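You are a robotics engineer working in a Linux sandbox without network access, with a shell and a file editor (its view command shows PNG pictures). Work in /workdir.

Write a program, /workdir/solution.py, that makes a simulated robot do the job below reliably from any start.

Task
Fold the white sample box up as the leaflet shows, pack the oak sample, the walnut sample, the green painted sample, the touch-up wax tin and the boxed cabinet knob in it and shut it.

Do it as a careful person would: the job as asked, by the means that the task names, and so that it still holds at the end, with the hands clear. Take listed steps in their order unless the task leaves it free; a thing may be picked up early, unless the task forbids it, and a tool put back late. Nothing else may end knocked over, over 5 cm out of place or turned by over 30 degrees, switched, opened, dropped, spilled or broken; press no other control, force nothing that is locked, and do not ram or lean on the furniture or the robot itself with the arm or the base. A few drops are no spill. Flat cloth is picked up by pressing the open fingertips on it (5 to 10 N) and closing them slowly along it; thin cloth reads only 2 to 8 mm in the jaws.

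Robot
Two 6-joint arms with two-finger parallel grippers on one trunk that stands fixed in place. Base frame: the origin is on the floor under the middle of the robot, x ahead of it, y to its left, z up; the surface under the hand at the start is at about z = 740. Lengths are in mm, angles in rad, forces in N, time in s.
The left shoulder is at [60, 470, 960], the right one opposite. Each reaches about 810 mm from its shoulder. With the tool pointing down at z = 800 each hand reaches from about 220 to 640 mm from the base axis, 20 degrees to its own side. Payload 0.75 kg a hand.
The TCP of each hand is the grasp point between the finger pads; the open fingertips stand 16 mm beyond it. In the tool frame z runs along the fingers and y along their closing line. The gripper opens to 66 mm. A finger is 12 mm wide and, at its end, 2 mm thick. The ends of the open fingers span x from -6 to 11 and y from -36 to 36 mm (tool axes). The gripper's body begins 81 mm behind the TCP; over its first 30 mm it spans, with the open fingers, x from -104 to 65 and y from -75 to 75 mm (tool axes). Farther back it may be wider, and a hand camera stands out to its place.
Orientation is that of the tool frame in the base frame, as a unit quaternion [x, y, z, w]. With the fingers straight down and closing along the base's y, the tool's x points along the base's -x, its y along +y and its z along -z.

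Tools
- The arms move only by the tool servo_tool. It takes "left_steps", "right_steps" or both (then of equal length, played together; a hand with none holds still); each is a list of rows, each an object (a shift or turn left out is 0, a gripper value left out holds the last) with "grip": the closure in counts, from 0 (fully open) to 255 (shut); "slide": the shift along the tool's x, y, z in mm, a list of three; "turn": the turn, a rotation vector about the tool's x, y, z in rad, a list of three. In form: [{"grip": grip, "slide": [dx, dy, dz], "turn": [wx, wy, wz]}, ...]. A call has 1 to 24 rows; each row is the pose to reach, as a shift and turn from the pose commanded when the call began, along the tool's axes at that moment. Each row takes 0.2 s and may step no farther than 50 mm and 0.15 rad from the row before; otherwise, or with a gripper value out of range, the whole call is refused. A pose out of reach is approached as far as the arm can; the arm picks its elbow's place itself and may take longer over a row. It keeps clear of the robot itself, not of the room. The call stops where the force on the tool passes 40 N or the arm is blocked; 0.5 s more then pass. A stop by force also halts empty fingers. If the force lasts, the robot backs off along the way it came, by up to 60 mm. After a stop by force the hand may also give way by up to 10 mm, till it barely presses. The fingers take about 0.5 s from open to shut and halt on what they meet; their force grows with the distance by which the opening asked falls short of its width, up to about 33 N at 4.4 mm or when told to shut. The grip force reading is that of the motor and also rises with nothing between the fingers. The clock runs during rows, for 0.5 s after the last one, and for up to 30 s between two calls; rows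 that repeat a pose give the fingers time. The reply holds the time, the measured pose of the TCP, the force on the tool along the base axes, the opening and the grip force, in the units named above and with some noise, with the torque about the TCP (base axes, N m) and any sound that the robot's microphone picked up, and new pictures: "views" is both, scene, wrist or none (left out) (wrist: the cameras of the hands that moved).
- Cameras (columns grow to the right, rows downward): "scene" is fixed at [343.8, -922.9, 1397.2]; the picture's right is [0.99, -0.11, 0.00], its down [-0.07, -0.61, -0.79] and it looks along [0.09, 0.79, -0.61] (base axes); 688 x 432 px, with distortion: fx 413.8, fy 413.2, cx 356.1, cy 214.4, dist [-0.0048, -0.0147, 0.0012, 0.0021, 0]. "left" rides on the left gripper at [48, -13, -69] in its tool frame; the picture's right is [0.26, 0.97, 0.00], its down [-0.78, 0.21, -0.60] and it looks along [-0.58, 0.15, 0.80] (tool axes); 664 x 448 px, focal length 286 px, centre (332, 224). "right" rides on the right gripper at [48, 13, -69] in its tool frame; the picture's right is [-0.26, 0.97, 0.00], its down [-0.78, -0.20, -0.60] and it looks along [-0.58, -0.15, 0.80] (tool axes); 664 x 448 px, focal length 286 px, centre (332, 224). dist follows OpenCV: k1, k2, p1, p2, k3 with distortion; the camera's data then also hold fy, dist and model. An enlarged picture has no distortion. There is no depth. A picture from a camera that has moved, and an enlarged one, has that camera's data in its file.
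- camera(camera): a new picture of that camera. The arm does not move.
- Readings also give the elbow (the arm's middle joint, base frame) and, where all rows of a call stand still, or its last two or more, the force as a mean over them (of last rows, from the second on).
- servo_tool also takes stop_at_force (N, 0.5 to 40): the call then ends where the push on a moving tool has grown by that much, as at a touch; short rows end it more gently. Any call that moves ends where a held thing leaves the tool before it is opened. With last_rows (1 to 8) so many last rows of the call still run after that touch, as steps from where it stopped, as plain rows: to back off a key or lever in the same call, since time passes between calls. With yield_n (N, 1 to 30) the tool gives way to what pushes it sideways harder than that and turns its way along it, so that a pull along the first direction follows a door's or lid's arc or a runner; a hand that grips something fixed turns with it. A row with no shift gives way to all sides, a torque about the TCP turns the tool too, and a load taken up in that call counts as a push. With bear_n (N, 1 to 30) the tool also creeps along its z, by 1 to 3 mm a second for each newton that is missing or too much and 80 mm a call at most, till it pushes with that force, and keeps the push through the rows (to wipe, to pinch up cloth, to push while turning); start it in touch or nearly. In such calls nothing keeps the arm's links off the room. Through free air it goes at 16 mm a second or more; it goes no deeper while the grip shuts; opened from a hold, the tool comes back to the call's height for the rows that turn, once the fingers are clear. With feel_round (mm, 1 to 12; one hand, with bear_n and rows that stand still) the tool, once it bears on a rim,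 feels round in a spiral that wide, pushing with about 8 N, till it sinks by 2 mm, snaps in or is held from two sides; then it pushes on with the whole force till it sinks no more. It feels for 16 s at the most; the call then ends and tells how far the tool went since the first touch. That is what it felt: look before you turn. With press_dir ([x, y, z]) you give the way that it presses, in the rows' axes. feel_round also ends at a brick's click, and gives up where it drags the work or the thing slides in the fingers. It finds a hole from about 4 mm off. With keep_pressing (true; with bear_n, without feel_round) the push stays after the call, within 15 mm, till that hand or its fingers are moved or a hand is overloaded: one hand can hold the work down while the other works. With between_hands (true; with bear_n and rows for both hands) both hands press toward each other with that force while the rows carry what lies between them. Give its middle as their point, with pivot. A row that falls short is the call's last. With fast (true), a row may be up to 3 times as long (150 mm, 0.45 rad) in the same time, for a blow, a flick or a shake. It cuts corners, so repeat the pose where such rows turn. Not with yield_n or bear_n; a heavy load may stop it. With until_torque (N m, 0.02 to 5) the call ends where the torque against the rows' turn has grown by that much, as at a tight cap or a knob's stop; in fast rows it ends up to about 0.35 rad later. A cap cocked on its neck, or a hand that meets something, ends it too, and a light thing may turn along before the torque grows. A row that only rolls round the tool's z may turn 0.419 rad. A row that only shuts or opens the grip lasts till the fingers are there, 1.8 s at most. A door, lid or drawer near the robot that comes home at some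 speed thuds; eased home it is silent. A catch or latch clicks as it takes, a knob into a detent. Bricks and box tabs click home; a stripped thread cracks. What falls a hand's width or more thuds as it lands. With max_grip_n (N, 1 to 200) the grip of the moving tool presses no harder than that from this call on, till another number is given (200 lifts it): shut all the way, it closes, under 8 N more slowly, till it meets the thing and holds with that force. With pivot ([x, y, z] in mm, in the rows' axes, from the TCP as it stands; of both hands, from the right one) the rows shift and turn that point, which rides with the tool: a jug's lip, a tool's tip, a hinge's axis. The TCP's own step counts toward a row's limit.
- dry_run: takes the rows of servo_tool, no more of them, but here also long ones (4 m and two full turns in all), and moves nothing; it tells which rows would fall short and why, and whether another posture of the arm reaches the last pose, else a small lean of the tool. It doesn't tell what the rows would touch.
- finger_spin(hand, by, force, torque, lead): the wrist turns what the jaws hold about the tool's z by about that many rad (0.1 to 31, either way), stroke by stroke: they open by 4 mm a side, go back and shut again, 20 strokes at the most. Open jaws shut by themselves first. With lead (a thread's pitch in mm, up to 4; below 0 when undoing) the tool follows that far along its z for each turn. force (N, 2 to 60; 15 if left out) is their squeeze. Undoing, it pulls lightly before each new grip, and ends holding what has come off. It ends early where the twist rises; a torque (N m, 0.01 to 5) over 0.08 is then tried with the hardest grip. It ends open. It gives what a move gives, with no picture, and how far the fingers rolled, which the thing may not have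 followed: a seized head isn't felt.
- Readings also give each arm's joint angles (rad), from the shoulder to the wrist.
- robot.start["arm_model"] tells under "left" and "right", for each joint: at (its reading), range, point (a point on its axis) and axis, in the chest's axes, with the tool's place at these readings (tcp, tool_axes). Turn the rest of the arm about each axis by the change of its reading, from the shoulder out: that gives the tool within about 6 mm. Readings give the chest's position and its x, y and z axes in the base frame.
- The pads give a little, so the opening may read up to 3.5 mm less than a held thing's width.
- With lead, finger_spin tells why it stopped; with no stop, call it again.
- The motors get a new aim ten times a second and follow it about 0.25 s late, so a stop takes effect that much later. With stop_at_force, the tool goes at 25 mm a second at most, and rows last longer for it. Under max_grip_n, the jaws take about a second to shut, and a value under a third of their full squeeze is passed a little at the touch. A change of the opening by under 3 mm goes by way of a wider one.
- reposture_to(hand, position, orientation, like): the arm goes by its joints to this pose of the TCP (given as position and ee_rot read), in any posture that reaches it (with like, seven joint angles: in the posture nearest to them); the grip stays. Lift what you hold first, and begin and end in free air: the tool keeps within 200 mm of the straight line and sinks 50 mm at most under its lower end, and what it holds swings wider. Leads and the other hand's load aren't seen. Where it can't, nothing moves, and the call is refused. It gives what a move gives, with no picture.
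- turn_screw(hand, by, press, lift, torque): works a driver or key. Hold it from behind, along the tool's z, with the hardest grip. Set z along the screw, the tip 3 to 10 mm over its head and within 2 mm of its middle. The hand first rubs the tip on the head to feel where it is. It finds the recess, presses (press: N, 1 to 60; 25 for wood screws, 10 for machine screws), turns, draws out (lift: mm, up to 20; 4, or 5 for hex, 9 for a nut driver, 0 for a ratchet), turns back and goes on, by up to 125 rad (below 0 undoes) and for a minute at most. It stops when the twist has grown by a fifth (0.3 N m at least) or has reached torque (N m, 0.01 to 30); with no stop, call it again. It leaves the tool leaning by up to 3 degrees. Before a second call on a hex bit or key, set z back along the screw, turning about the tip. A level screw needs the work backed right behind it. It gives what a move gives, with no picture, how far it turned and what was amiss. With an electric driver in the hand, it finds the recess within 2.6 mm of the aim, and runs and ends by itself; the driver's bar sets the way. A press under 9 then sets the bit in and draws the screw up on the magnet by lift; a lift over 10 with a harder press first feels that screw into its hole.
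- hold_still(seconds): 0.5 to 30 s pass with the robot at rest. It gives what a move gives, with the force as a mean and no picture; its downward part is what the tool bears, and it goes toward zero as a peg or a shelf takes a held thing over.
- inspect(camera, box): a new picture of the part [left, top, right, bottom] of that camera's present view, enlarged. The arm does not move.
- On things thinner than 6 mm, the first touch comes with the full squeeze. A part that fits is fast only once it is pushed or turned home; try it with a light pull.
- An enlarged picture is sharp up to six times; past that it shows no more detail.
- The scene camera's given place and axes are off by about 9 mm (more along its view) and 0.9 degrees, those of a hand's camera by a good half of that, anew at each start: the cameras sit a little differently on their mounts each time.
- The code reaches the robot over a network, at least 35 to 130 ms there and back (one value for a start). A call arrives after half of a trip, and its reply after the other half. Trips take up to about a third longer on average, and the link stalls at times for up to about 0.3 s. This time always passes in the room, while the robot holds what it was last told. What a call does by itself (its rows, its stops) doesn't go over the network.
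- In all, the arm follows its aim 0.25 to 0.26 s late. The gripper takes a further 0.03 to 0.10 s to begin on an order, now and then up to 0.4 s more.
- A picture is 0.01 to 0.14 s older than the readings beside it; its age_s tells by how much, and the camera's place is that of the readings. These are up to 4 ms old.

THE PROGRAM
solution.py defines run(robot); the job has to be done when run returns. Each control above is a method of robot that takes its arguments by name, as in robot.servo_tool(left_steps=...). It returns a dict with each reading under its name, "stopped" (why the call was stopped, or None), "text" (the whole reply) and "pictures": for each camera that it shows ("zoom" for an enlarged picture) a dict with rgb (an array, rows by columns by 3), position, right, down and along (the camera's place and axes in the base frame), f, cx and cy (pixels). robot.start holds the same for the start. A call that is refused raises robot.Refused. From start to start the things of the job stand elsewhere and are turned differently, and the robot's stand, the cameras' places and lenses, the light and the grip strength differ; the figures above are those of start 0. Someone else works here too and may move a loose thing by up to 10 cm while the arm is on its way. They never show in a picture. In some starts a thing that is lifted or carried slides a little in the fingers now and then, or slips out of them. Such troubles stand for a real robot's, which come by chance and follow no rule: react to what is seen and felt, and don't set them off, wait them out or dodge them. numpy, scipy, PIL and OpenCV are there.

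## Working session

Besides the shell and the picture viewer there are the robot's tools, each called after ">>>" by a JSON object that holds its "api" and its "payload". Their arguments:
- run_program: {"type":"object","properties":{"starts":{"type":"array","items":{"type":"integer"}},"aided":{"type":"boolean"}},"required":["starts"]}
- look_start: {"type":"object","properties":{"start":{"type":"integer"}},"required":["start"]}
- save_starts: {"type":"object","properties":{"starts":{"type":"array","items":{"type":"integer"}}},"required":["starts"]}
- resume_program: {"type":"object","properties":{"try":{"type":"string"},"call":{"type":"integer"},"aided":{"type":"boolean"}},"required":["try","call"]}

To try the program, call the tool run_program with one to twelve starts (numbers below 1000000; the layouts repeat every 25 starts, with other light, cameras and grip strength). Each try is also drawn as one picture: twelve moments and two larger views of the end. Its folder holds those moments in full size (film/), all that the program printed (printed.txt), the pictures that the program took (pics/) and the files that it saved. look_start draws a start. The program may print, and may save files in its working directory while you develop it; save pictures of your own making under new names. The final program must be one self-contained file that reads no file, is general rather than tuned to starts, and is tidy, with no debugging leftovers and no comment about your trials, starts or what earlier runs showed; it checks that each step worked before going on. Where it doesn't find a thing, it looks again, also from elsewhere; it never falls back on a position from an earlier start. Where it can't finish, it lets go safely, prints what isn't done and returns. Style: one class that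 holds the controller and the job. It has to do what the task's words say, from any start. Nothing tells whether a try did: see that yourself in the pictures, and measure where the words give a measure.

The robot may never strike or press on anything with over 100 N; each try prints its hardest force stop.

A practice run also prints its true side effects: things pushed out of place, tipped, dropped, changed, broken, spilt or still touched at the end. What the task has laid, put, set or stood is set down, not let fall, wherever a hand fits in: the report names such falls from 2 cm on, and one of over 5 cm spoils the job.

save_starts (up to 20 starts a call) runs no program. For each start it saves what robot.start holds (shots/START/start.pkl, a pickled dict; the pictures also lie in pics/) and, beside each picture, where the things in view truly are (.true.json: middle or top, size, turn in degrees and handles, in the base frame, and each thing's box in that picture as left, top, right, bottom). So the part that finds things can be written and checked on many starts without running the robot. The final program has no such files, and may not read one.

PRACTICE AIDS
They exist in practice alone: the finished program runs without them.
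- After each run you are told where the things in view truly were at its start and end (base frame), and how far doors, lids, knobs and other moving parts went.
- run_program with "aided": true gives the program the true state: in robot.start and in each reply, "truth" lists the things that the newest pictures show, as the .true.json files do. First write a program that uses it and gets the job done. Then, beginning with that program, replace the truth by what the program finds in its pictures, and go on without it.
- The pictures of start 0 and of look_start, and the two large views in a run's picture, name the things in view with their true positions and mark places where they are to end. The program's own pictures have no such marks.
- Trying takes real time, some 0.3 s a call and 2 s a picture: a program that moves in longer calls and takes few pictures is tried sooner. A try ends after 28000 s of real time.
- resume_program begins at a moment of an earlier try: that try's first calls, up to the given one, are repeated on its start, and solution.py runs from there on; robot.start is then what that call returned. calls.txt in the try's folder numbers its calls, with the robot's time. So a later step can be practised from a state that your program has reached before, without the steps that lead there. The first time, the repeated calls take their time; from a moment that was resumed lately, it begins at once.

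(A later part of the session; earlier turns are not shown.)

```bash
cd /workdir/dev; cat p6_job.py p8_dev.py
```

```text
    # ------------------------------------------------------------------ handling the things

    def hand_for(self, name):
        return min(HANDS, key=lambda hand: np.linalg.norm(self.things[name][:3, 3] - SHOULDER[hand]))

    def other_things(self, name):
        return np.vstack([[(0, 0, 0)]] + [apply(place, thing_points(other))
                                          for other, place in self.things.items() if other != name])

    def find_thing(self, name):
        """Looks for a thing where it should be, from several sides, and then all over the table."""
        views = []
        if name in self.things:
            near, target = self.hand_for(name), self.things[name][:3, 3]
            for hand, *manner in ((near, 150, 5), (near, 210, 15, 15, 40), (OTHER[near], 170, 15), (near, 210, 15, -15, -40)):
                views += self.look({hand: self.viewpoint(hand, target, *manner)})
                if name in self.note_things(views[-1:]):
                    return
        if not self.note_things(views, [name], 0.6) and not self.note_things(views + self.overview(), [name], 0.45):
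            raise Unfinished(f"the {name} is not in sight")

    def place_worth(self, name, places, keep_off):
        """How well places on the table suit a thing: near it, in easy reach, and away from these points and all else."""
        others = np.vstack([self.other_things(name), apply(self.box, self.card_rim())])
        reach = np.linalg.norm((places - SHOULDER[self.hand_for(name)])[:, :2], axis=1)
        rooms = [2 * (cdist(places[:, :2], others[:, :2]).min(axis=1) - 62), self.leaflet_room(places) - 90,
                 cdist(places[:, :2], keep_off[:, :2]).min(axis=1) - 60, [2 * (self.on_table(p) - 55) for p in places],
                 places[:, 0] - PEDESTAL_EDGE - 100, 135 - np.abs(reach - 400)]
        return np.minimum(np.min(rooms, axis=0), 10) - 0.03 * np.linalg.norm(places - self.things[name][:3, 3], axis=1)

    def free_poses(self, name, keep_off):
        """Poses for a thing at the place on the table that suits it best."""
        places = GROUND[::3, ::3].reshape(-1, 3)
        place = places[np.argmax(self.place_worth(name, places, keep_off))]
        return [pose(rot_z(k * np.pi / 4), place) for k in range(8)]

    def rake(self, name, keep_off):
        """Draws a thing that the jaws cannot take to a free place, with the fingertips behind it."""
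        hand, start, obstacles, options = self.hand_for(name), self.things[name], self.obstacles(name), []
        outline = apply(start, thing_points(name))[:, :2]
        for angle, length, aside in product(range(0, 360, 20), (60, 130), (0, -22, 22)):
            way, across, _ = rot_z(np.radians(angle)).T
            line = start[:3, 3] + aside * across - np.outer(range(70), way)
            behind = line[np.argmax(cdist(line[:, :2], outline).min(axis=1) > 13)]
            worth = self.place_worth(name, (start[:3, 3] + length * way)[None], keep_off)[0] / 8 - abs(aside) / 3
            for lean, roll in product((0, 15, 30, 40, 47, 54), (0, -90, 90)):
                points = [(pointing(hand, behind + along * way + z * UP, lean - along / 12, 0, roll), 4, NO_FORCE)
                          for along, z in ((0, 55), (0, 9), (length + 8, 9), (length, 55))]
                found = self.survey(hand, points, 0.5)
                if found:
                    room = min(found[1], 2 * self.apart(found[0], obstacles), 10)
                    options.append((room + worth - (lean + abs(roll)) / 100, length * way, points))
        if not options:
            raise Unfinished(f"the {name} is out of reach")
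        _, shift, points = max(options, key=lambda option: option[0])
        self.swing({hand: points[0]})
        self.go(hand, points[1:], 70)
        self.things[name] = pose(start[:3, :3], start[:3, 3] + shift)

    def plan_carry(self, name, goals, rise):
        """A grip that suits both ends, the thing's pose for that grip and the best of these goals; or None."""
        hand, obstacles, width, options = self.hand_for(name), self.obstacles(name), THINGS[name][2], []

        def rated(places, manner, opening):
            for place in places:
                balls, margin = self.survey(hand, [gripping(place, manner, z, opening) for z in (0, rise)], 0.5) or (None, 0)
                if margin > 0 and self.apart(balls[:8:4] + [0, 0, 12, 0], obstacles) > -4:
                    room = min(self.apart(balls, obstacles), 12)
                    yield min(margin, 3 * room + 15, 15) + room / 3, place

        for manner in manners(name):
            ends = product(rated(alike(name, self.things[name]), manner, width + 14), rated(goals, manner, width + 6))
            options += [(a + b - np.dot(manner, (0.17, 0.01, 0.5)) - 2 * gap(start, goal)[1], manner, start, goal)
                        for (a, start), (b, goal) in ends if b > 0 and (a > 0 or self.in_box(name))]
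        for _, manner, start, goal in sorted(options, key=lambda option: -option[0]):
            way = [gripping(blend(start, goal, t), manner, rise) for t in np.linspace(0, 1, 9)]
            if self.margin(hand, [hovering(start, manner)] + way, 0.5) > 0:
                return manner, start, goal
        return None

    def held_patch(self, name, view, outline):
        """The pixels within an outline that a thing in the jaws covers."""
        blank = np.zeros_like(self.kinds(view))
        patch = cv2.fillConvexPoly(blank.copy(), outline, 1) & (view.kinds == THINGS[name][0])
        pixels = cv2.findNonZero(cv2.morphologyEx(patch, cv2.MORPH_OPEN, np.ones((3, 3))))
        return blank if pixels is None else cv2.fillConvexPoly(blank, cv2.convexHull(pixels), 1)

    def pick_up(self, name, hand, start, manner, rise):
        """Grips a thing and lifts it; tells whether it still sits in the jaws as it was gripped."""
        width = THINGS[name][2]
        self.go(hand, [gripping(start, manner, 28, width + 14)], 100)
        self.settle(hand, 1.5)
        self.go(hand, [gripping(start, manner, 0, width + 14)] + [gripping(start, manner)] * 5, max_grip_n=25, views="wrist")
        if abs(self.jaws(hand) - width) > 7:
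            return False
        view = self.last_view(hand)
        outline = cv2.convexHull(np.int32(self.project(view, apply(start, coloured_corners(name) * [1.3, 1.3, 1]))))
        self.go(hand, [gripping(start, manner, rise)], 100, views="wrist")
        gripped, lifted = (self.held_patch(name, view, outline) for view in (view, self.last_view(hand)))
        return np.sum(gripped & lifted) >= 0.7 * np.sum(gripped | lifted)

    def carry(self, name, plan, rise):
        """Picks a thing up and sets it down as planned, and tells whether it did.
        A thing that has gone from its place is left, and one that slides in the jaws is put back."""
        hand, (manner, expected, goal) = self.hand_for(name), plan
        self.swing({hand: hovering(expected, manner)})
        if name not in self.note_things(self.pictures(hand)):
            self.find_thing(name)
            self.swing({hand: hovering(expected, manner)})
        place = min(alike(name, self.things[name]), key=lambda place: gap(place, expected)[1])
        if not close(place, expected, 15, 0.2):
            return False
        try:
            if self.pick_up(name, hand, place, manner, rise):
                self.go(hand, [gripping(blend(place, goal, t), manner, rise) for t in (0.5, 1, 1)], 200)
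                place = goal
                self.go(hand, [gripping(goal, manner, 28)], 100)
                self.settle(hand, 1.5)
        except Unfinished as trouble:
            if "left the tool" in str(trouble):
                self.things[name] = pose(place[:3, :3], [*self.tip(hand)[:2, 3], TABLE])
                raise
            self.lift(hand, rise)
            self.go(hand, [gripping(place, manner, rise)], 100)
        self.things[name] = place
        self.go(hand, [gripping(place, manner, -0.5)])
        held = self.jaws(hand) > 10
        opening = min(OPEN, max(THINGS[name][2], self.jaws(hand)) + 6)
        self.go(hand, [gripping(place, manner, z, opening) for z in (0, 0, 0, 28)])
        self.lift(hand)
        self.find_thing(name)
        return held and place is goal

    def move_thing(self, name, choices, rise, keep_off):
        """Carries a thing to a pose out of the first of these lists that it can reach, or else rakes it nearer."""
        other = OTHER[self.hand_for(name)]
        if np.abs(self.aim[other] - REST[other]).max() > 0.1:
            self.rest(other)
        for goals in choices:
            plan = self.plan_carry(name, goals, rise)
            if plan:
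                return self.carry(name, plan, rise)
        if self.in_box(name):
            return True
        self.rake(name, keep_off)
        self.find_thing(name)
        return False

    def make_way(self, balls):
        """Sets those things aside that are in the way of these balls."""
        work = apply(self.box_at(*FOLDING_PLACE), list(product(range(-190, 191, 20), range(-300, 391, 15), [0])))
        keep_off = np.vstack([work, balls[balls[:, 2] - balls[:, 3] < TABLE + 40, :3]])

        def in_the_way(name):
            return self.apart(balls, apply(self.things[name], thing_points(name))) < 10

        def set_aside(name):
            self.find_thing(name)
            rise = CARRY_HEIGHT if any(self.angles.values()) else 40
            self.move_thing(name, [self.free_poses(name, keep_off)], rise, keep_off)
            return not in_the_way(name)

        for name in self.nearest_first(self.things):
            if name not in self.stowed and in_the_way(name):
                self.attempt(f"setting the {name} aside", partial(set_aside, name), 7)

    def nearest_first(self, names):
        return sorted(names, key=lambda name: np.linalg.norm(self.things[name][:3, 3] - SHOULDER[self.hand_for(name)]))

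    def in_box(self, name):
        points = apply(np.linalg.inv(self.box) @ self.things[name], thing_points(name))
        return self.locked and np.all(np.abs(points[:, :2] + [0, 2]) < [116, 88])

    def spot_for(self, name, u, v, along):
        """The pose in the box, near a planned one, that leaves most room for a thing and the fingers beside it."""
        half = np.array(THINGS[name][1:3]) / 2
        frame = rot_z(np.arctan2(along[1], along[0]))[:2, :2]
        spots = np.array(list(product(range(-90, 91, 2), range(-60, 61, 2))))
        others = apply(np.linalg.inv(self.box), self.other_things(name))[:, :2]
        beside = (np.abs((spots[:, None] - others) @ frame) - half - [3, 7]).max(axis=2).min(axis=1)
        walls = ([108, 82] - np.abs(spots - [0, 6]) - np.abs(frame @ (half + [8, 24]))).min(axis=1)
        spot = spots[np.argmax(np.minimum(beside, 4) + np.minimum(walls, 0) / 2 - 0.6 * np.linalg.norm(spots - [u, v], axis=1) ** 0.7)]
        way = self.box[:2, :2] @ along
        return pose(rot_z(np.arctan2(way[1], way[0])), apply(self.box, [*spot, 3]))

    def stow(self, name):
        """Sets a thing down in the box, by way of a handier place on the table if need be."""
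        self.find_thing(name)
        (places, ways), rim = SLOTS[THINGS[name][1:]], apply(self.box, self.card_rim())
        taken = apply(np.linalg.inv(self.box), self.other_things(name))[:, :2]
        place = max(places, key=lambda place: min(25, cdist([place], taken).min()))
        choices = [alike(name, self.spot_for(name, *place, way)) for way in ways] + [self.free_poses(name, rim)]
        return self.move_thing(name, choices, CARRY_HEIGHT, rim) and self.in_box(name)

    def pack(self):
        """Packs all things, and then counts them in the box."""
        for name in THINGS:
            if name not in self.things:
                self.find_thing(name)
        over_lid = sum(self.hand_for(name) == self.back for name in THINGS) > 2
        if not self.stowed:
            self.arrange(["lid"], (PACKING_PLACE[0], PACKING_PLACE[1] + 30 * over_lid), 15)
        for name in self.nearest_first(THINGS):
            if name not in self.stowed:
                self.attempt(f"packing the {name}", partial(self.stow, name), 8)
                self.stowed.append(name)
        for name in sorted(THINGS.keys() - self.watch_box()):
            self.find_thing(name)
        self.stowed = list(filter(self.in_box, THINGS))
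        return len(self.stowed) == len(THINGS)

    # ------------------------------------------------------------------ shutting

    def nudge_ears(self):
        """Sets both back ears inside the back wall's crease, where they cannot jam the wall."""
        near, far = (self.ear_finger(ear)[2] for ear in EARS[:2])
        self.swing({self.back: near(55, 85)})
        self.go(self.back, [on(angle, 35) for on in (near, far) for angle in (55, 101, 101, 55)] + [far(55, 85)], 80)

    def lift_lid(self):
        """Lifts the flat lid by its flap, so far that it stays a little off the table."""
        self.swing({self.back: self.on_flap(0, 36, 95)})
        self.go(self.back, [self.on_flap(0, 36)] + [self.on_flap(0, 0)] * 5, max_grip_n=12)
        self.go(self.back, [self.on_flap(rise, 0) for rise in np.linspace(0, 60, 6)], 100)
        self.wait(3)
        held = self.jaws(self.back) > 1
        self.go(self.back, [self.on_flap(42, 0), self.on_flap(25, 0), *[self.on_flap(25, 36)] * 2, self.on_flap(25, 36, 73)], 100)
        if not held:
            raise Unfinished("the lid's flap is not in the jaws")
        self.angles["back"] = 25
        self.swinging.add("back")

    def raise_lid(self):
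        """One hand holds the front wall while the other pushes the lid up from below and over the box."""
        front, back, wall = self.front, self.back, self.wall_fork()
        self.grip_wall(200, 10)
        if "back" not in self.swinging:
            self.nudge_ears()
            self.lift_lid()
        self.swing({back: self.on_lid(25, 0, 260, 30)})
        self.angles.update(back=50, lid=40)
        self.go(back, [self.on_lid(5, 0, 205, 50), self.on_lid(5, 0, 150, 50), self.on_lid(12, 0, 135, 65)]
                + [self.on_lid(*angles, 140, 78, 1) for angles in np.linspace((22, 0), (88, 10), 6)], 100)
        self.go(front, [wall(2, 30, 0, 10, opening=0), *[wall(12, 30, 0, 30)] * 2, wall(12, 75, 0, 30)], 100)
        self.go(front, [wall(50, 70, -30, 10), wall(20, 35, -50, 0), wall(6, 30, -50, 0)], 100)
        self.go(back, [self.on_lid(90, angle, 155, 84 - angle / 2, 1.5) for angle in (15, 30, 45, 60, 68)], 80)
        self.wait(3)

    def tuck_flap(self):
        """One hand bends the flap back behind the front wall while the other brings the lid down."""
        front, back, wall = self.front, self.back, self.wall_fork()

        def against(lid, flap, depth=34, force=0, off=0):
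            place = apply(folded({"back": 90, "lid": lid, "flap": flap})["flap"], (0, 319.7 + depth, -off))
            push = force * unit([0, 91.5, 50] - place)
            return wall(-91.5 - place[1], place[2], -62, 0, push[1], -push[2])

        self.go(back, [self.on_lid(90, 60, 110, 50, 1.5), self.on_lid(90, 60, 55, 45, 3)], 80)
        self.go(front, [wall(50, 60, -55, 0), against(60, 63, off=25)], 100)
        self.settle(front)
        self.move({front: [against(60, 63), against(61, 70, 34, 1), against(63, 80, 34, 2), against(65, 92, 34, 3.5),
                           against(67, 102, 34, 4.5), against(72, 102, 34, 4.5), against(76, 101, 32, 4.5),
                           against(77, 95, 28, 2), against(77, 90, 28, off=25)],
                   back: [self.on_lid(90, lid, 55, 45, force, forward) for lid, force, forward in (
                       (60, 3, 0), (61, 3, 0), (63, 3, 0.5), (65, 3, 1.5), (67, 3, 2), (72, 3, 2), (76, 3, 2),
                       (78, 4, 0), (84, 6, 0))]}, 40)
        self.go(front, [wall(10, 100, -40, 0), wall(-25, 110, -30, 0)])

    def shut(self):
        """Shuts the lid with its wings and its flap inside, presses it flush, and sees that it stays so."""
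        front, back = self.front, self.back
        tucked = self.angles["lid"] > 80
        if tucked:
            self.rest(back)
            self.swing({front: self.wall_fork()(-25, 110, -30, 0)})
        else:
            self.arrange(["lid"], PACKING_PLACE)
            self.raise_lid()
            self.tuck_flap()
        wall = self.wall_fork()
        self.go(front, [wall(-25, z, -30, 0, 0, 5 if tucked else 2) for z in (62, 59)])
        self.wait(4)
        away = {front: [wall(-25, 75, -30, 0), wall(60, 130, -30, 0)]}
        if not tucked:
            away[back] = [self.on_lid(90, 90, 55, 45, off=25), self.on_lid(90, 90, -130, 45, off=80)]
        self.move(away, 100)
        self.wait(5)
        self.watch_lid()
        return self.angles["lid"] > 89

    def watch_lid(self):
        """Looks how the lid lies when left to itself; it has sprung open if the things show or the wall's top is hidden."""
        sprung, views = (self.box, dict(self.angles)), self.view_box(40)
        self.angles.update(back=88, lid=92, flap=88)
        self.fit(views, (25, 25, 12, 6), panels=["lid", "top"])
        self.fit(views, (8, 5, 3), ["lid"], ["lid", "top"])
        lid = apply(self.box, list(product(range(-90, 91, 10), range(-70, 71, 10), [57])))
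        kinds = np.hstack([sample(self.kinds(view), self.project(view, lid)[None], cv2.INTER_NEAREST) for view in views])
        found, shown = self.agreement(views, ["top"], 4)
        if np.mean(kinds > CARD) > 0.05 or found < 0.3 * shown - 1:
            self.box, self.angles = sprung
            self.track_box(views)

    # ------------------------------------------------------------------ the job

    def let_go(self):
        """Opens the jaws a little and takes the hands straight up."""
        for hand in HANDS:
            with suppress(Unfinished):
                self.play({hand: [(self.aim[hand], min(OPEN, self.jaws(hand) + 12), NO_FORCE)] * 3})
                self.lift(hand, 110)

    def attempt(self, what, step, tries=4, creases=()):
        """Repeats a step till it tells that it has worked, with a fresh look after any trouble."""
        trouble = None
        for _ in range(tries):
            try:
                if trouble:
                    self.watch_box(creases)
                trouble = None
                if step():
                    return
            except Unfinished as error:
                trouble = error
                self.let_go()
        raise Unfinished(f"{what} did not work" + (f": {trouble}" if trouble else ""))

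    def fold(self, steps, home):
        """Does the first of these folds."""
        self.arrange(steps, home)
        if steps[0] == "inner":
            return self.roll_front()
        return self.fold_ear(steps[0]) if steps[0] in EARS else self.fold_flap(steps[0])

    def stages(self):
        """The job as rows of what is done, the step that does it, its tries, and the creases that it bends."""
        yield "finding the blank", self.get_bearings, 3, ()
        for steps, home in (SIDES + EARS + ["inner"], FOLDING_PLACE), (WINGS + ["flap"], LID_PLACE):
            for index, name in enumerate(steps):
                yield (f"folding {title(name)}", partial(self.fold, steps[index:], home), 5,
                       [] if name == "inner" else [name])
        yield "packing the things", self.pack, 3, ()
        yield "shutting the lid", self.shut, 5, ()

    def run(self):
        stages = list(self.stages())
        try:
            while stages:
                self.attempt(*stages[0])
                del stages[0]
            print("The box is folded up, packed and shut.")
        except Unfinished as trouble:
            print(f"Stopped, as {trouble}. Not done: {', '.join(stage[0] for stage in stages)}.")
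            self.let_go()
        with suppress(Unfinished):
            self.rest(*HANDS)

import pickle, json, os, time, re, zlib, sys
np.set_printoptions(precision=1, suppress=True, linewidth=200)
SHORT={'left side':'LS','right side':'RS','left front ear':'LFE','right front ear':'RFE','left back ear':'LBE','right back ear':'RBE','front wall':'FW','wall top':'WT','inner wall':'IW','back wall':'BW','lid':'LID','left lid wing':'LW','right lid wing':'RW','lid flap':'FLAP'}
def mine(k,m):
    s={'L':-m,'R':m}.get(k[0])
    return {'FW':'front','WT':'top','IW':'inner','BW':'back','LID':'lid','FLAP':'flap'}.get(k) or (('side',s) if k[1]=='S' else ('wing',s) if k[1]=='W' else ('ear',s,1 if k[1]=='B' else -1))
class Counting:
    def __init__(self,robot): self._r=robot;self.start=robot.start;self.Refused=robot.Refused;self.calls=0;self.truth={};self.fresh={}
    def __getattr__(self,k):
        def f(**a):
            r=getattr(self._r,k)(**a);self.calls+=1
            if r.get('pictures') and r.get('truth'): self.fresh={t['name'].replace('white sample box','').strip():t for t in r['truth']};self.truth.update(self.fresh)
            return r
        return f
class Stop(Exception): pass
class Dev(BoxPacker):
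    snaps=True;until=99;limit=99
    def __init__(s,robot):
        super().__init__(Counting(robot));s.out=open('notes.txt','w');s.n=0;s.scene=None;s.states={};s.stage=0;s.depth=0;s.nv=0
        if STATE:
            d=pickle.loads(zlib.decompress(STATE));s.robot.calls=d.pop('calls');s.__dict__.update(d);s.depth=0
        s.fails=0
    def dump(s):
        d={k:v for k,v in s.__dict__.items() if k not in('robot','out','states','reading','until','snaps','limit','trace')};d['calls']=s.robot.calls
        return zlib.compress(pickle.dumps(d))
    def save(s): s.states[s.n]=s.dump();pickle.dump(s.states,open('states.pkl','wb'))
    def keep(s,views,*extra):
        s.nv+=1;pickle.dump((s.dump(),[{**v.__dict__,'rgb':cv2.imencode('.png',v.rgb)[1],'kinds':None,'clear':None} for v in views],extra),open('v%03d.pkl'%s.nv,'wb'))
    def note(s,*a): print('t%.0f'%s.reading['time_s'],*a,file=s.out,flush=True)
    def local(s,h): return apply(np.linalg.inv(s.box),s.tip(h)[:3,3])
    def play(s,tracks,**k):
        try: super().play(tracks,**k)
        except Unfinished as e: s.note('STOP',e,[(s.local(h),s.reading[h+'_ft_force']) for h in HANDS],*['\n'+l for l in s.reading['text'].splitlines() if 'reach' in l]);raise
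        finally:
            F=[np.linalg.norm(s.reading[h+'_ft_force']) for h in HANDS]
            if max(F)>31: s.note('  force',np.array(F),sys._getframe(3).f_code.co_name,sys._getframe(4).f_code.co_name)
            if 'heard' in s.reading['text']: s.note('heard',s.reading['text'].partition('heard')[2].splitlines()[0])
    def true_pose(s):
        T=s.robot.fresh;m=np.sign(np.linalg.det(s.box))
        if '' not in T: return None
        M={'left side':(-111.5,0),'right side':(111.5,0),'front wall':(0,-91.5),'back wall':(0,91.5)}
        X=np.array([(0,0)]+[M[k] for k in M if k in T]);Y=np.array([T['']['centre'][:2]]+[T[k]['pivot'][:2] for k in M if k in T])
        x=X-X.mean(0);y=Y-Y.mean(0);a=np.radians(T['']['yaw'])
        a=np.arctan2((x[:,0]*y[:,1]-x[:,1]*y[:,0]).sum()+4000*np.sin(a),(x*y).sum()+4000*np.cos(a))
        return pose(rot_z(a)@np.diag([m,1,1]),[*(Y.mean(0)-rot_z(a)[:2,:2]@X.mean(0)),TABLE])
    always=()
    def compare(s,all=False,show=()):
        show=[*show,*Dev.always]
        T=s.robot.fresh;m=int(np.sign(np.linalg.det(s.box)));B=s.true_pose();yaw=lambda B:np.degrees(np.arctan2(B[1,0],B[0,0]))
        x='box %.0f %.0f %.1f'%(*s.box[:2,3],yaw(s.box))
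        if B is not None: x+=' err %.1f %.1f %.1f'%(*(s.box-B)[:2,3],yaw(s.box)-yaw(B))+(' tilt%d'%T['']['tilt'] if T['']['tilt']>1 else '')
        for k,a in SHORT.items():
            p=s.angles[mine(a,m)]
            if k in T and (abs(T[k]['now']-p)>4 or mine(a,m) in show or all and abs(T[k]['now'])>1): x+=' %s%.0f/%.0f'%(a,p,T[k]['now'])
            elif mine(a,m) in show: x+=' %s%.0f/?'%(a,p)
        return x
    def snap(s,tag,centre=(0,40,40),size=260,say=False):
        if s.scene is None: s.scene={k:v for k,v in s.robot.start['pictures']['scene'].items() if k!='rgb'}
        s.n+=1
        if s.snaps:
            sc=s.scene;c=apply(s.box,centre)-sc['position'];z=c@sc['along'];u=c@sc['right']/z*sc['f']+sc['cx'];v=c@sc['down']/z*sc['f']+sc['cy'];w=size/z*sc['f']
            r=s.robot.inspect(camera='scene',box=[int(max(0,u-w)),int(max(0,v-w)),int(min(688,u+w)),int(min(432,v+w))])
            cv2.imwrite('s%03d_%s.jpg'%(s.n,re.sub(r'\W+','_',tag)),r['pictures']['zoom']['rgb'][...,::-1])
            if say: s.note('  #%d'%s.n,tag,s.compare())
        s.save()
    def move(s,ways,*a,**k):
        super().move(ways,*a,**k);f=sys._getframe(1);by=(f.f_back if f.f_code.co_name=='go' else f).f_code.co_name
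        if by in s.trace: s.snap(by,(0,0,60),200,say=True);s.note('     ',*[(s.local(h),s.jaws(h)) for h in HANDS])
    trace=()
    def wait(s,t):
        super().wait(t);s.snap(sys._getframe(1).f_code.co_name,say=True)
    def track_box(s,views,creases=()):
        s.keep(views,creases)
        try: super().track_box(views,creases)
        finally: s.note('  v%d'%s.nv,sys._getframe(1).f_code.co_name[:5],s.compare(show=creases),'ag %.0f/%.0f'%s.agreement(views))
    def follow_box(s,views,*a):
        by=sys._getframe(1).f_code.co_name
        if by!='track_box': s.keep(views,())
        r=super().follow_box(views,*a)
        if by!='track_box' or not r: s.note('  v%d'%s.nv,by[:5] if r else 'LOST',s.compare(),'ag %.0f/%.0f'%s.agreement(views))
        return r
    def watch_lid(s):
        super().watch_lid();s.note('  v%d shut?'%s.nv,s.compare(show=['back','lid','flap']))
    def view_box(s,*a):
        V=super().view_box(*a)
        if sys._getframe(1).f_code.co_name=='watch_lid': s.keep(V,())
        return V
    def note_things(s,views,*a):
        before=dict(s.things);by=sys._getframe(1).f_code.co_name
        if by!='watch_box': s.keep(views)
        r=super().note_things(views,*a);x=[]
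        for n in r:
            t=s.robot.fresh.get(n);P=s.things[n];e=np.r_[P[:2,3]-t['centre'][:2],0 if 'tin' in n else (np.degrees(np.arctan2(P[1,0],P[0,0]))-t['yaw']+90)%180-90] if t else np.zeros(3)
            if by!='watch_box' and n==getattr(s,'cur',n) or np.abs(e).max()>9 or n not in before or gap(before[n],P)[0]>15: x.append('%s %.0f %.0f err %s'%(n[:4],*P[:2,3],e if t else '?'))
        if x or by!='watch_box': s.note('  v%d'%s.nv,by[:5],'; '.join(x))
        return r
    def find_thing(s,name): s.cur=name;super().find_thing(name)
    def carry(s,name,plan,rise):
        s.cur=name;s.note('  carry',name[:4],plan[0],plan[1][:2,3],plan[2][:2,3]);return super().carry(name,plan,rise)
    def rake(s,name,k): s.note('  rake',name[:4]);super().rake(name,k)
    P=None
    def held_patch(s,name,view,outline):
        p=super().held_patch(name,view,outline);s.keep([view],name,outline);t=s.robot.fresh.get(name,{});hand=view.hand
        if Dev.P is None: Dev.P=p;return p
        s.note('  v%d held'%s.nv,name[:4],'iou %.2f'%((p&Dev.P).sum()/max(1,(p|Dev.P).sum())),p.sum(),'jaws',s.jaws(hand),'tilt',t.get('tilt'),'dz %.0f'%(t.get('centre',[0,0,0])[2]-s.tip(hand)[2,3]),'h %.0f'%(s.tip(hand)[2,3]-TABLE))
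        Dev.P=None;return p
    def drag_box(s,p): s.note('  drag to %.0f %.0f %.0f'%(*p[-1][:2,3],np.degrees(np.arcsin(p[-1][1,0]))));super().drag_box(p)
    def tow_box(s,p): s.note('  tow to %.0f %.0f %.0f'%(*p[:2,3],np.degrees(np.arcsin(p[1,0]))));super().tow_box(p)
    def map_table(s,views):
        super().map_table(views);s.keep(views)
    def stages(s): return list(super().stages())[s.stage:s.until]
    def attempt(s,what,step,*a):
        def logged():
            if s.depth==1: s.snap(what)
            s.note('>'*s.depth,what,'#%d'%s.n)
            try: r=step()
            except Unfinished as e:
                s.note('!!',what,e);s.snap('trouble',say=True);s.fails+=1
                if s.fails>=s.limit: raise Stop
                raise
            if not r and s.depth==1:
                s.note('!! not done');s.fails+=1
                if s.fails>=s.limit: s.snap('undone',say=True);raise Stop
            return r
        s.depth+=1
        try: super().attempt(what,logged,*a)
        finally: s.depth-=1
        if s.depth==0: s.stage+=1
    def run(s):
        try: super().run()
        except Stop: return
        s.snap('end');s.note('END #%d'%s.n,s.compare(True),{k[:4]:apply(np.linalg.inv(s.true_pose()),t['centre']).round().tolist() for k,t in s.robot.truth.items() if k in THINGS} if s.true_pose() is not None else '')
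```

```bash
cd /workdir/dev; cat p2_plan.py p3_see.py p4_look.py
```

```text
    # ------------------------------------------------------------------ keeping clear

    def balls(self, hand, q, opening, as_read=False):
        """The hand and the forearm as rows of x, y, z, radius; the first eight are the fingers."""
        errors = np.zeros(18) if as_read else self.errors[hand]
        tcp, points, _ = chain(hand, q + errors[:6])
        centres = np.vstack([apply(tcp, HAND_BALLS[:, :3] + np.outer(HAND_BALLS[:, 4], [0, opening / 2, 0])),
                             np.linspace(points[3], points[2], 7)[1:]])
        return np.c_[apply(self.base_error(hand, errors), centres), np.r_[HAND_BALLS[:, 3], [34] * 6]]

    @staticmethod
    def apart(a, b):
        """The room between a set of balls and another set of balls or points."""
        return np.min(cdist(a[:, :3], b[:, :3]) - a[:, 3:] - (b[:, 3] if b.shape[1] > 3 else 0))

    def leaflet_room(self, points):
        """How far points are from the leaflet."""
        if self.leaflet is None:
            return np.full(len(points), np.inf)
        (x, y, z), (cos, sin) = apply(np.linalg.inv(self.leaflet), points).T, cos_sin(LEAFLET_LEAN)
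        return np.max([z * sin - x * cos, np.abs(y) - LEAFLET_WIDTH / 2, z - LEAFLET_HEIGHT], axis=0)

    def on_table(self, point):
        """How far a point is inside the table's edge."""
        return np.inf if self.table is None else cv2.pointPolygonTest(self.table, point[:2].tolist(), True)

    @staticmethod
    def pedestal_room(balls):
        beyond = balls[:, [0, 2]] - [PEDESTAL_EDGE, PEDESTAL_TOP]
        return np.min(np.linalg.norm(np.maximum(beyond, 0), axis=1) + np.minimum(beyond.max(axis=1), 0) - balls[:, 3])

    def room(self, balls):
        """The room between an arm and the pedestal, the table or the leaflet."""
        return min(self.pedestal_room(balls), np.min(self.leaflet_room(balls[:, :3]) - balls[:, 3]) - 8,
                   np.min(balls[8:, 2] - balls[8:, 3]) - TABLE)

    def obstacles(self, but=None):
        """Points on the standing card and on the things."""
        return np.vstack([apply(self.box, card_points(self.angles))]
                         + [apply(place, thing_points(name)) for name, place in self.things.items() if name != but])

    def survey(self, hand, points, straightest=0.75):
        """The balls that an arm sweeps through these points and its least margin, or None if out of reach."""
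        swept, margin, q = [], np.inf, None
        for tip, opening, _ in points:
            last, q = q, self.solve(hand, tip, q)
            if q is None or last is not None and np.abs(q - last).max() > 2:
                return None
            swept.append(self.balls(hand, q, opening))
            margin = min(margin, self.room(swept[-1]), 100 * (q[2] - straightest), 100 * (q[4] - 0.25),
                         100 * np.min(np.r_[q - JOINT_LOW, JOINT_HIGH - q]),
                         self.pedestal_room(self.balls(hand, q, opening, as_read=True)) - 2,
                         *(self.on_table(ball) - 3 for ball in swept[-1][:8:4] if ball[2] < TABLE + 12))
        return np.vstack(swept), margin

    def margin(self, hand, points, straightest=0.75):
        found = self.survey(hand, points, straightest)
        return found[1] if found else -100

    def holding_pose(self, hand, places, swept, shapes):
        """The place and the lean with which a hand holds the card down farthest from all else."""
        card = apply(self.box, np.vstack([card_points({**self.angles, **shape}) for shape in shapes]))
        options = []
        for place, lean, veer, roll in product(places, (20, 30, 38, 46), (-30, 0, 30), (-90, -45, 0, 45, 90)):
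            away = np.array([*place, 0]) - apply(np.linalg.inv(self.box), SHOULDER[hand])
            away = rot_z(np.radians(veer)) @ unit(away * [1, 1, 0])
            fingers, across = away * np.tan(np.radians(lean)) - UP, rot_z(np.radians(90 + roll)) @ away
            found = self.survey(hand, [self.at((*place, z), fingers, across) for z in (5, 60)])
            if found:
                margin = min(2 * found[1], self.apart(found[0], swept), 3 * self.apart(found[0], card), 45)
                options.append((margin - 0.2 * lean - 0.03 * (abs(veer) + abs(roll)), place, fingers, across))
        if not options:
            raise Unfinished(f"the {hand} hand cannot hold the box down")
        return max(options, key=lambda option: option[0])

    def route_room(self, route, card):
        """The least room that the arms have on the legs of a route."""
        least, now = np.inf, dict(self.aim)
        for leg in route:
            for t in np.linspace(0.1, 1, 10):
                balls = {h: self.balls(h, q + t * (leg.get(h, q) - q), self.opening[h]) for h, q in now.items()}
                least = min(least, self.apart(*balls.values()) - 8,
                            *(min(self.room(balls[h]), self.apart(balls[h], card)) for h in leg))
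            now.update(leg)
        return least

    def travel(self, ends, openings):
        """Takes the arms through free air to these joint angles, one giving way if need be."""
        routes = [[ends]]
        for hand in ends:
            other, mine = OTHER[hand], {hand: ends[hand]}
            then = [{other: ends[other]}] if other in ends else []
            high = {hand: (self.aim[hand] + ends[hand]) / 2 + [0, -0.25, 0, 0, 0.2, 0]}
            routes += [[mine] + then, [high, mine] + then]
            if not self.push[other].any():
                routes += [[{other: REST[other]}, mine] + then, [{other: REST[other]}, high, mine] + then]
        card, best = self.obstacles(), (-np.inf, None)
        for route in sorted(routes, key=len):
            room = self.route_room(route, card)
            if room > best[0] + 2:
                best = room, route
            if room > 10:
                break
        for leg in best[1]:
            self.swing_joints(leg, {**self.opening, **openings})

    def swing(self, goals):
        """Takes the hands through free air to points of (pose, opening, force)."""
        ends = {hand: self.solve(hand, goal[0]) for hand, goal in goals.items()}
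        if any(q is None for q in ends.values()):
            raise Unfinished("a hand cannot reach")
        self.travel(ends, {hand: goal[1] for hand, goal in goals.items()})

    def rest(self, *hands):
        self.travel({hand: REST[hand] for hand in hands}, dict.fromkeys(hands, OPEN))

    # ------------------------------------------------------------------ pictures

    def camera_at(self, hand, q):
        errors, (rotation, place) = self.errors[hand], MOUNT[hand]
        return self.tip_at(hand, q) @ pose(turn(errors[12:15]) @ turn(rotation), place + errors[15:18] - TIP)

    def project(self, view, points):
        """Where points show in a view; those behind the camera land far outside it."""
        camera = self.camera_at(view.hand, view.q)
        local = (points - camera[:3, 3]) @ camera[:3, :3]
        return np.where(local[..., 2:] > 15, local[..., :2] / np.maximum(local[..., 2:], 15) * view.f + view.centre, -999)

    def pictures(self, *hands):
        """Views from the cameras of hands that are at rest in free air."""
        self.play({hand: [(self.aim[hand], OPEN, NO_FORCE)] for hand in hands}, views="wrist")
        return [self.last_view(hand) for hand in hands]

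    def last_view(self, hand):
        shot, other = self.reading["pictures"][hand], OTHER[hand]
        return SimpleNamespace(hand=hand, q=self.read_joints(hand), rgb=shot["rgb"], f=shot["f"], kinds=None,
                               centre=np.array([shot["cx"], shot["cy"]]) - 0.5,
                               other=(other, self.read_joints(other), self.opening[other]))

    @staticmethod
    def colours(view, blur=1.0):
        """How warm, how red and how light each pixel is."""
        red, green, blue = np.log(cv2.GaussianBlur(np.float32(view.rgb), (0, 0), blur) + 8).transpose(2, 0, 1)
        return np.dstack([red - blue, red - green - 0.36 * (red - blue), green])

    def learn_camera(self, views):
        """Learns from some views of one camera the table's colour and what the open fingers hide."""
        hand, colours = views[0].hand, np.array([self.colours(view) for view in views])
        lit = colours[colours[..., 2] > np.percentile(colours[..., 2], 95) - 1]
        self.table_colour[hand] = table = np.median(lit[lit[:, 0] > np.percentile(lit[:, 0], 90) - 0.12], axis=0)
        light = np.percentile([view.rgb[..., 0] for view in views], 75, axis=0)
        dark = cv2.morphologyEx(np.uint8(light > 0.72 * np.exp(table[2])), cv2.MORPH_OPEN, np.ones((3, 3))) == 0
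        parts = cv2.connectedComponents(np.uint8(dark))[1]
        self.fingers[hand] = dark & np.isin(parts, parts[-1])
        for view in views:
            view.kinds = None

    def kinds(self, view):
        """What each pixel of a view shows, by its colour next to the table's."""
        if view.kinds is None:
            hidden, balls = np.uint8(self.fingers[view.hand]), self.balls(*view.other)
            camera = self.camera_at(view.hand, view.q)
            pixels = np.moveaxis(np.indices(hidden.shape)[::-1], 0, 2)
            rays = np.dstack([(pixels - view.centre) / view.f, np.ones(hidden.shape)]) @ camera[:3, :3].T
            fall = max(camera[2, 3] - PEDESTAL_TOP, 10)
            hidden[camera[0, 3] + rays[..., 0] * fall / np.maximum(-rays[..., 2], 1e-6) < PEDESTAL_EDGE + 5] = 1
            local = apply(np.linalg.inv(camera), balls[:, :3])
            for pixel, radius, place in zip(self.project(view, balls[:, :3]), balls[:, 3] + 4, local):
                if place[2] > 0.45 * np.linalg.norm(place) and place[2] > 30:
                    cv2.circle(hidden, np.int32(pixel), int(view.f * radius / place[2] * 1.15), 1, -1)
            view.clear = cv2.erode(1 - hidden, np.ones((7, 7)), borderValue=0)
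            warm, red, light = (self.colours(view) - self.table_colour[view.hand]).transpose(2, 0, 1)
            view.kinds = view.clear * np.uint8(np.select(
                [warm < -0.68, red < -0.1, (red > 0.045) & (warm > -0.25), light < -0.9, warm > 0.09, warm > -0.15,
                 (warm < -0.25) & (light > -0.45)], [BLUE, GREEN, BROWN, UNKNOWN, YELLOW, BARE, CARD], UNKNOWN))
        return view.kinds

    def from_above(self, view):
        """What a view shows at each cell of the map of the table."""
        return sample(self.kinds(view), self.project(view, GROUND), cv2.INTER_NEAREST)

    # ------------------------------------------------------------------ seeing the box

    def panel_poses(self):
        poses = folded(self.angles)
        return self.box @ np.array([poses[name] for name in PANELS])

    def first_card(self, eye, points):
        """At what share of the way from the eye to each point the line of sight meets card."""
        nearest = np.full(len(points), np.inf)
        for number, back in enumerate(np.linalg.inv(self.panel_poses()), 1):
            start, ways = apply(back, eye), (points - eye) @ back[:3, :3].T
            share = (1.5 - start[2]) / (ways[:, 2] + 1e-9)
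            hit = (share > 0) & (panel_at(start + share[:, None] * ways) == number)
            nearest[hit] = np.minimum(nearest, share)[hit]
        return nearest

    def rims_in_view(self, view, panels):
        """The rim points where white card should end against a brown cut edge, a shaded outer face or the table."""
        rim = RIMS[np.isin(RIMS[:, 0], [list(PANELS).index(name) for name in panels])]
        index, eye = rim[:, 0].astype(int), self.camera_at(view.hand, view.q)[:3, 3]
        poses = self.panel_poses()[index, :3]
        local, face = np.c_[rim[:, 1:3], np.tile([1.5, 1], (len(rim), 1))], poses[..., 2]
        sight, out = eye - np.einsum("nij,nj->ni", poses, local), np.einsum("nij,nj->ni", poses[..., :2], rim[:, 3:])
        distance, face_shows = np.linalg.norm(sight, axis=1), np.sum(sight * face, axis=1) > 0
        slot = (index == 0) & np.all(np.abs(rim[:, 1:3]) < 88, axis=1)
        cut = slot | (panel_at(rim[:, 1:3] + 2.4 * rim[:, 3:]) == 0)
        cut_shows = cut & (3 * np.sum(out * sight, axis=1) / distance ** 2 * view.f > 1.2)
        local[:, 2] = 3 * (face_shows | cut_shows)
        points = np.einsum("nij,nj->ni", poses, local)
        pixels, across = self.project(view, points), np.where(cut_shows[:, None], -face, out)
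        along = self.project(view, points + np.cross(out, face)) - pixels
        scale = np.linalg.norm(along, axis=1) + 1e-9
        normals = along[:, ::-1] * [1, -1] / scale[:, None]
        breadth = np.sum(normals * (self.project(view, points + across) - pixels), axis=1)
        white = self.first_card(eye, points - across * (4 / (np.abs(breadth) + 0.05))[:, None])
        alone = slot | np.isinf(self.first_card(eye, points + 2.4 * out - 1.5 * face))
        shows = ((cut_shows | np.where(face_shows, alone, face[:, 2] < -0.3)) & (np.abs(breadth) > 0.15)
                 & (np.minimum(self.first_card(eye, points), white) > 1 - 3 / distance) & np.isfinite(white)
                 & (sample(view.clear, pixels[None], cv2.INTER_NEAREST)[0] > 0))
        return SimpleNamespace(index=index[shows], local=local[shows], pixels=pixels[shows],
                               normals=(normals * np.sign(breadth)[:, None])[shows],
                               weights=np.minimum(1, scale / 2)[shows] * np.where(cut, 1, 0.3)[shows])

    def find_rims(self, view, reach, panels=PANELS):
        """Looks across each rim point for the end of the white, up to so many pixels away."""
        self.kinds(view)
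        rims = self.rims_in_view(view, panels)
        rims.offsets, rims.found = np.zeros(len(rims.index)), np.zeros(len(rims.index), bool)
        if len(rims.index):
            steps = np.arange(-reach - 3, reach + 3.1, 0.5)
            lines = rims.pixels[:, None] + rims.normals[:, None] * steps[:, None]
            along, image = (rims.normals[:, ::-1] * [1, -1])[:, None], np.float32(view.rgb) + 8
            red, green, blue = (sum(sample(image, lines + k * along) for k in (-2, 0, 2)) / 3 + 1).transpose(2, 0, 1)
            clear, table = sample(view.clear, lines, cv2.INTER_NEAREST) > 0, self.table_colour[view.hand]
            warm = np.log(red / blue) - table[0]
            likely = (clear[:, :-12] & clear[:, 12:] & (warm[:, :-12] < -0.25) & (warm[:, 9:-3] > warm[:, :-12] + 0.04)
                      & (np.log(green[:, :-12]) > table[2] - 0.7))
            drop = likely * np.minimum(0.5, (blue[:, 3:-9] - blue[:, 9:-3]) / blue[:, :-12])
            steps, rows, slope = steps[6:-6], np.arange(len(lines)), blue[:, 5:-7] - blue[:, 7:-5]
            at = np.argmax(drop * (1 - 0.5 * np.abs(steps) / reach), axis=1)
            rims.found = drop[rows, at] > 0.14
            for _ in range(4):
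                at = np.clip(at, 1, len(steps) - 2)
                before, peak, after = around = np.array([slope[rows, at + k] for k in (-1, 0, 1)])
                rims.offsets = steps[at] + np.clip((before - after) / (4 * (before - 2 * peak + after) - 1e-6), -0.5, 0.5)
                at += np.argmax(around, axis=0) - 1
        rims.targets = rims.pixels + rims.normals * rims.offsets[:, None]
        return rims

    def agreement(self, views, panels=PANELS, reach=2.5):
        """How much of these panels' rims is found where it should be, and how much should show."""
        rims = [self.find_rims(view, reach, panels) for view in views]
        return (sum(r.weights @ (r.found & (np.abs(r.offsets) < reach - 0.4)) for r in rims),
                sum(r.weights.sum() for r in rims))

    def fit(self, views, reaches, creases=(), panels=PANELS, arms=False):
        """Fits the box's pose, some creases and, if asked, the errors of the arms to the rims in the views."""
        box, angles = self.box, dict(self.angles)
        doubt = np.r_[20, 20, 0.1, [6.0] * len(creases), np.tile(ERROR_DOUBT, 2 * arms)]
        state = np.r_[np.zeros(3 + len(creases)), *(self.errors[hand] / ERROR_DOUBT for hand in HANDS if arms)]

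        def misses(state):
            x = state * doubt
            self.box = pose(rot_z(x[2]) @ box[:3, :3], box[:3, 3] + [x[0], x[1], 0])
            self.angles.update({name: angles[name] + change for name, change in zip(creases, x[3:])})
            if arms:
                self.errors = dict(zip(HANDS, x[-36:].reshape(2, 18)))
            poses = self.panel_poses()[:, :3]
            return np.concatenate(
                [np.sum((self.project(view, np.einsum("nij,nj->ni", poses[r.index], r.local)) - r.targets) * r.normals, 1)
                 for view, r in zip(views, rims)])

        for reach in reaches:
            rims = [self.find_rims(view, reach, panels) for view in views]
            weights = np.concatenate([r.weights * r.found / 4 for r in rims])
            miss, spread = misses(state), max(reach / 5, 0.7)
            slopes = np.array([misses(state + step) - miss for step in np.eye(len(state)) / 1000]).T * 1000
            change = np.zeros(len(state))
            for _ in range(5):
                weighted = slopes.T * weights / (spread ** 2 + (miss + slopes @ change) ** 2)
                change = -np.linalg.solve(weighted @ slopes + np.eye(len(state)), weighted @ miss + state)
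            state = state + change
            misses(state)

    def match_box(self, views, turns, distance):
        """Finds the box roughly, by its outline on the map, within these turns and this distance."""
        eye = self.camera_at(views[0].hand, views[0].q)[:3, 3]
        chart = sum(np.float32(kinds == CARD) - (kinds == BARE) for kinds in map(self.from_above, views))
        shapes = []
        for placed, panel in zip(self.panel_poses(), PANELS.values()):
            ways = apply(placed, [(*corner, 1.5) for corner in panel[3]]) - eye
            shapes.append((eye + ways * (TABLE - eye[2]) / ways[:, 2:] - self.box[:3, 3])[:, :2])
        near = np.linalg.norm(GROUND - self.box[:3, 3], axis=2) < distance
        angle, place = best_match(np.sign(chart), shapes, 30, turns, near)
        self.box = pose(rot_z(angle) @ self.box[:3, :3], place)

    # ------------------------------------------------------------------ looking about

    def viewpoint(self, hand, target, distance, out=10, side=0, roll=0):
        """A point from which a hand's camera sees a place, leaning as near to the wish as the arm can, or None."""
        obstacles = self.obstacles()
        for change, farther in sorted(product(range(-40, 50, 10), (0, 40, 90, 160)), key=lambda c: abs(c[0]) + c[1] / 2):
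            back = pose(np.eye(3), np.multiply([0.25, 0, -1], distance + farther))
            point = pointing(hand, target, out + change, side, roll) @ back, OPEN, NO_FORCE
            found = self.survey(hand, [point])
            if found and found[1] > 8 and point[0][2, 3] > TABLE + 55 and self.apart(found[0], obstacles) > 25:
                return point
        return None

    def look(self, points):
        """Views from those of these viewpoints that there are."""
        points = {hand: point for hand, point in points.items() if point}
        if not points:
            return []
        self.swing(points)
        return self.pictures(*points)

    def overview(self):
        """Views of the whole table from high above it."""
        views = []
        for waist, shoulder in ((0.75, -0.55), (0.1, -0.55), (0.1, -0.15), (0.5, -0.15), (0.95, -0.1)):
            q = np.array([waist, shoulder, 1.55 - shoulder, 0, 1.55, 0])
            self.travel({hand: q * MIRROR[hand] for hand in HANDS}, dict.fromkeys(HANDS, OPEN))
            views += self.pictures(*HANDS)
        return views

    def find_blank(self, views):
        """Finds the flat blank, with its lid to either side; the box's frame is mirrored if it is to the right."""
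        options = []
        for way in (1, -1):
            self.box, self.errors = pose(np.diag([1.0, way, 1]), [400, 0, TABLE]), {h: np.zeros(18) for h in HANDS}
            self.match_box(views, np.radians(np.arange(-90, 90, 4)), 260)
            self.fit(views, (35, 35, 25, 25, 15, 15, 8, 4), arms=True)
            found, shown = self.agreement(views)
            options.append((found / (shown + 10), way, self.box, self.errors))
        share, way, self.box, self.errors = max(options)
        self.back, self.front = HANDS[::way]
        return share > 0.6

    def calibrate(self, views):
        """Views the blank's rim from many sides, and so finds the errors of the arms and their cameras."""
        for hand in HANDS:
            self.rest(OTHER[hand])
            for u, v, *manner in ((-40, -150, 90, 20, 0, 60), (0, -150, 110, 20, -30, 30), (0, 90, 130, 30, 0, 80),
                                  (0, -60, 190, 45, 0, 0), (0, -150, 110, 20, 30, -30), (80, -130, 80, 20, 0, -20),
                                  (40, -170, 80, -5, 0, -90)):
                target = apply(self.box, [u, v if hand == self.front else 160 - v, 0])
                views += self.look({hand: self.viewpoint(hand, target, *manner)})
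            self.learn_camera([view for view in views if view.hand == hand])
        self.fit(views, (25, 25, 15, 15, 8, 4, 3), arms=True)
        found, shown = self.agreement(views)
        return found > 0.7 * shown

    def sight_thing(self, name, view):
        """The places where a view shows a thing: rows of how well it fits, and its pose."""
        (kind, *_, height), eye = THINGS[name], self.camera_at(view.hand, view.q)[:3, 3]
        patches = cv2.morphologyEx(np.uint8(self.kinds(view) == kind), cv2.MORPH_OPEN, np.ones((2, 2)))
        inner, sightings = cv2.erode(view.clear, np.ones((5, 5))), []
        for pixels in outlines(patches):
            rays = np.c_[(pixels - view.centre) / view.f, np.ones(len(pixels))] @ self.camera_at(view.hand, view.q)[:3, :3].T
            seen = np.float32(eye + rays * (TABLE + height - eye[2]) / np.minimum(rays[:, 2:], -0.01))[:, :2].copy()
            area, middle = cv2.contourArea(seen), (seen.min(axis=0) + seen.max(axis=0)) / 2
            if not 500 < area < 9000 or self.on_table(middle) < 0:
                continue

            def misfit(x):
                ways = apply(pose(rot_z(x[2] / 30), [*x[:2], TABLE]), coloured_corners(name)) - eye
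                model = cv2.convexHull(np.float32(eye + ways * (TABLE + height - eye[2]) / ways[:, 2:])[:, :2].copy())
                shared = cv2.intersectConvexConvex(model, seen)[0]
                return -min(1, shared / (cv2.contourArea(model) + area - shared))

            guess = min((np.r_[middle, 30 * angle] for angle in np.arange(0, np.pi, 0.1)), key=misfit)
            best = minimize(misfit, guess, method="Nelder-Mead",
                            options={"initial_simplex": guess + 5 * np.eye(4, 3), "xatol": 0.2, "fatol": 0.01})
            place = pose(rot_z(best.x[2] / 30), [*best.x[:2], TABLE])
            whole = (inner[pixels[:, 1], pixels[:, 0]].all()
                     and self.first_card(eye, apply(place, thing_points(name) * [1.1, 1.1, 1])).min() > 1)
            sightings.append((-best.fun * (1 if whole else 0.7), place))
        return sightings

    def map_table(self, views):
        """Finds the table's outline and the leaflet that stands on it."""
        maps = np.array([self.from_above(view) for view in views])
        blank = panel_at(apply(np.linalg.inv(self.box), GROUND.reshape(-1, 3))).reshape(maps.shape[1:]) > 0
        bare = (maps == BARE).any(axis=0)
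        free = cv2.morphologyEx(np.uint8(bare) | cv2.dilate(np.uint8(blank), np.ones((3, 3))), cv2.MORPH_OPEN, np.ones((9, 9)))
        parts = cv2.connectedComponents(free)[1]
        beside = cv2.dilate(np.uint8(blank), np.ones((9, 9))) == 0
        self.table = cv2.convexHull(np.float32(GROUND[(parts == np.median(parts[blank])) & beside, :2]))
        top = cv2.fillConvexPoly(np.zeros_like(free), np.int32(cell_of(self.table)), 1)
        chart = np.float32((maps == CARD).any(axis=0) & ~bare & ~blank) * top - (bare | blank)
        strip = np.array(mirrored([(50, -LEAFLET_WIDTH / 2), (50, LEAFLET_WIDTH / 2)]))
        angle, place = best_match(chart, [strip], 24, np.radians(np.arange(-30, 31, 1.5)),
                                  cv2.erode(top, np.ones((1, 51))) > 0)
        if chart[tuple(np.int32(cell_of(place))[::-1])] > 0:
            self.leaflet = pose(rot_z(angle), place) @ pose(np.eye(3), [-50, 0, 0])

    def note_things(self, views, names=THINGS, least=0.76):
        """Notes the things that these views show well, and gives their names."""
        noted = []
        for name in names:
            sightings = [sighting for view in views for sighting in self.sight_thing(name, view)]
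            quality, place = max(sightings, key=lambda sighting: sighting[0], default=(0, None))
            if quality > least:
                self.things[name] = place
                noted.append(name)
        return noted

    def get_bearings(self):
        """Finds the blank, the errors of the arms, the table and the things."""
        views = self.overview()
        for hand in HANDS:
            self.learn_camera([view for view in views if view.hand == hand])
        if not self.find_blank(views):
            return False
        self.map_table(views)
        if not self.calibrate(list(views)):
            return False
        self.map_table(views)
        self.note_things(views)
        return True

    def steady_panels(self, creases=()):
        """The panels that hang neither on these creases nor on one that swings free, and are not in deep shade."""
        steady = ["floor"]
        for name, panel in PANELS.items():
            if panel[0] in steady and name not in creases and name not in self.swinging:
                steady.append(name)
        return [name for name in steady if not (self.locked and name in EARS + ["floor"])]

    def follow_box(self, views, panels=None):
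        """Fits the box's pose to the views, and keeps the result if most of these panels' rims are found."""
        before, panels = self.box, panels or self.steady_panels()
        self.fit(views, (25, 25, 12, 6, 3), panels=panels)
        found, shown = self.agreement(views, panels)
        if found < 0.6 * shown + 3:
            self.box = before
        return self.box is not before

    def track_box(self, views, creases=()):
        """Finds the box near its last place, and searches out the angles of these creases."""
        before, panels = self.box, self.steady_panels(creases)
        if not self.follow_box(views, panels):
            self.match_box(views[:1], np.radians(np.arange(-36, 37, 3)), 130)
            if not self.follow_box(views, panels):
                self.box = before
                raise Unfinished("the box is not in sight")
        for name in creases:
            expected, scores = self.angles[name], {}
            for angle in sorted({*range(-44, 140, 4), expected}):
                if angle >= 0 or name in EARS:
                    self.angles[name] = angle
                    found, shown = self.agreement(views, [name], 4)
                    scores[angle] = 1.6 * found - 0.6 * shown - abs(angle - expected) / 25
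            self.angles[name] = max(scores, key=scores.get)
        loose = [name for name, angle in self.angles.items() if angle and not (self.locked and name in LOCKED)]
        self.fit(views, (5, 3, 3), [name for name in PANELS if name in loose or name in creases], self.steady_panels())

    def view_box(self, rear=90):
        """Views of the box from both hands, some way off; the back hand aims so far behind its middle."""
        for hand in HANDS:
            self.lift(hand)
        views = self.look({hand: self.viewpoint(hand, apply(self.box, (u, v, 20)), 235, 15)
                           for hand, u, v in ((self.front, -45, -60), (self.back, -15, rear))})
        if not views:
            raise Unfinished("the box is out of the cameras' reach")
        return views

    def watch_box(self, creases=()):
        """Looks where the box is and how these creases stand; gives the names of the things seen."""
        views = self.view_box(240 if any(name in creases for name in WINGS + ["flap"]) else 90)
        self.track_box(views, creases)
        return self.note_things(views)
```

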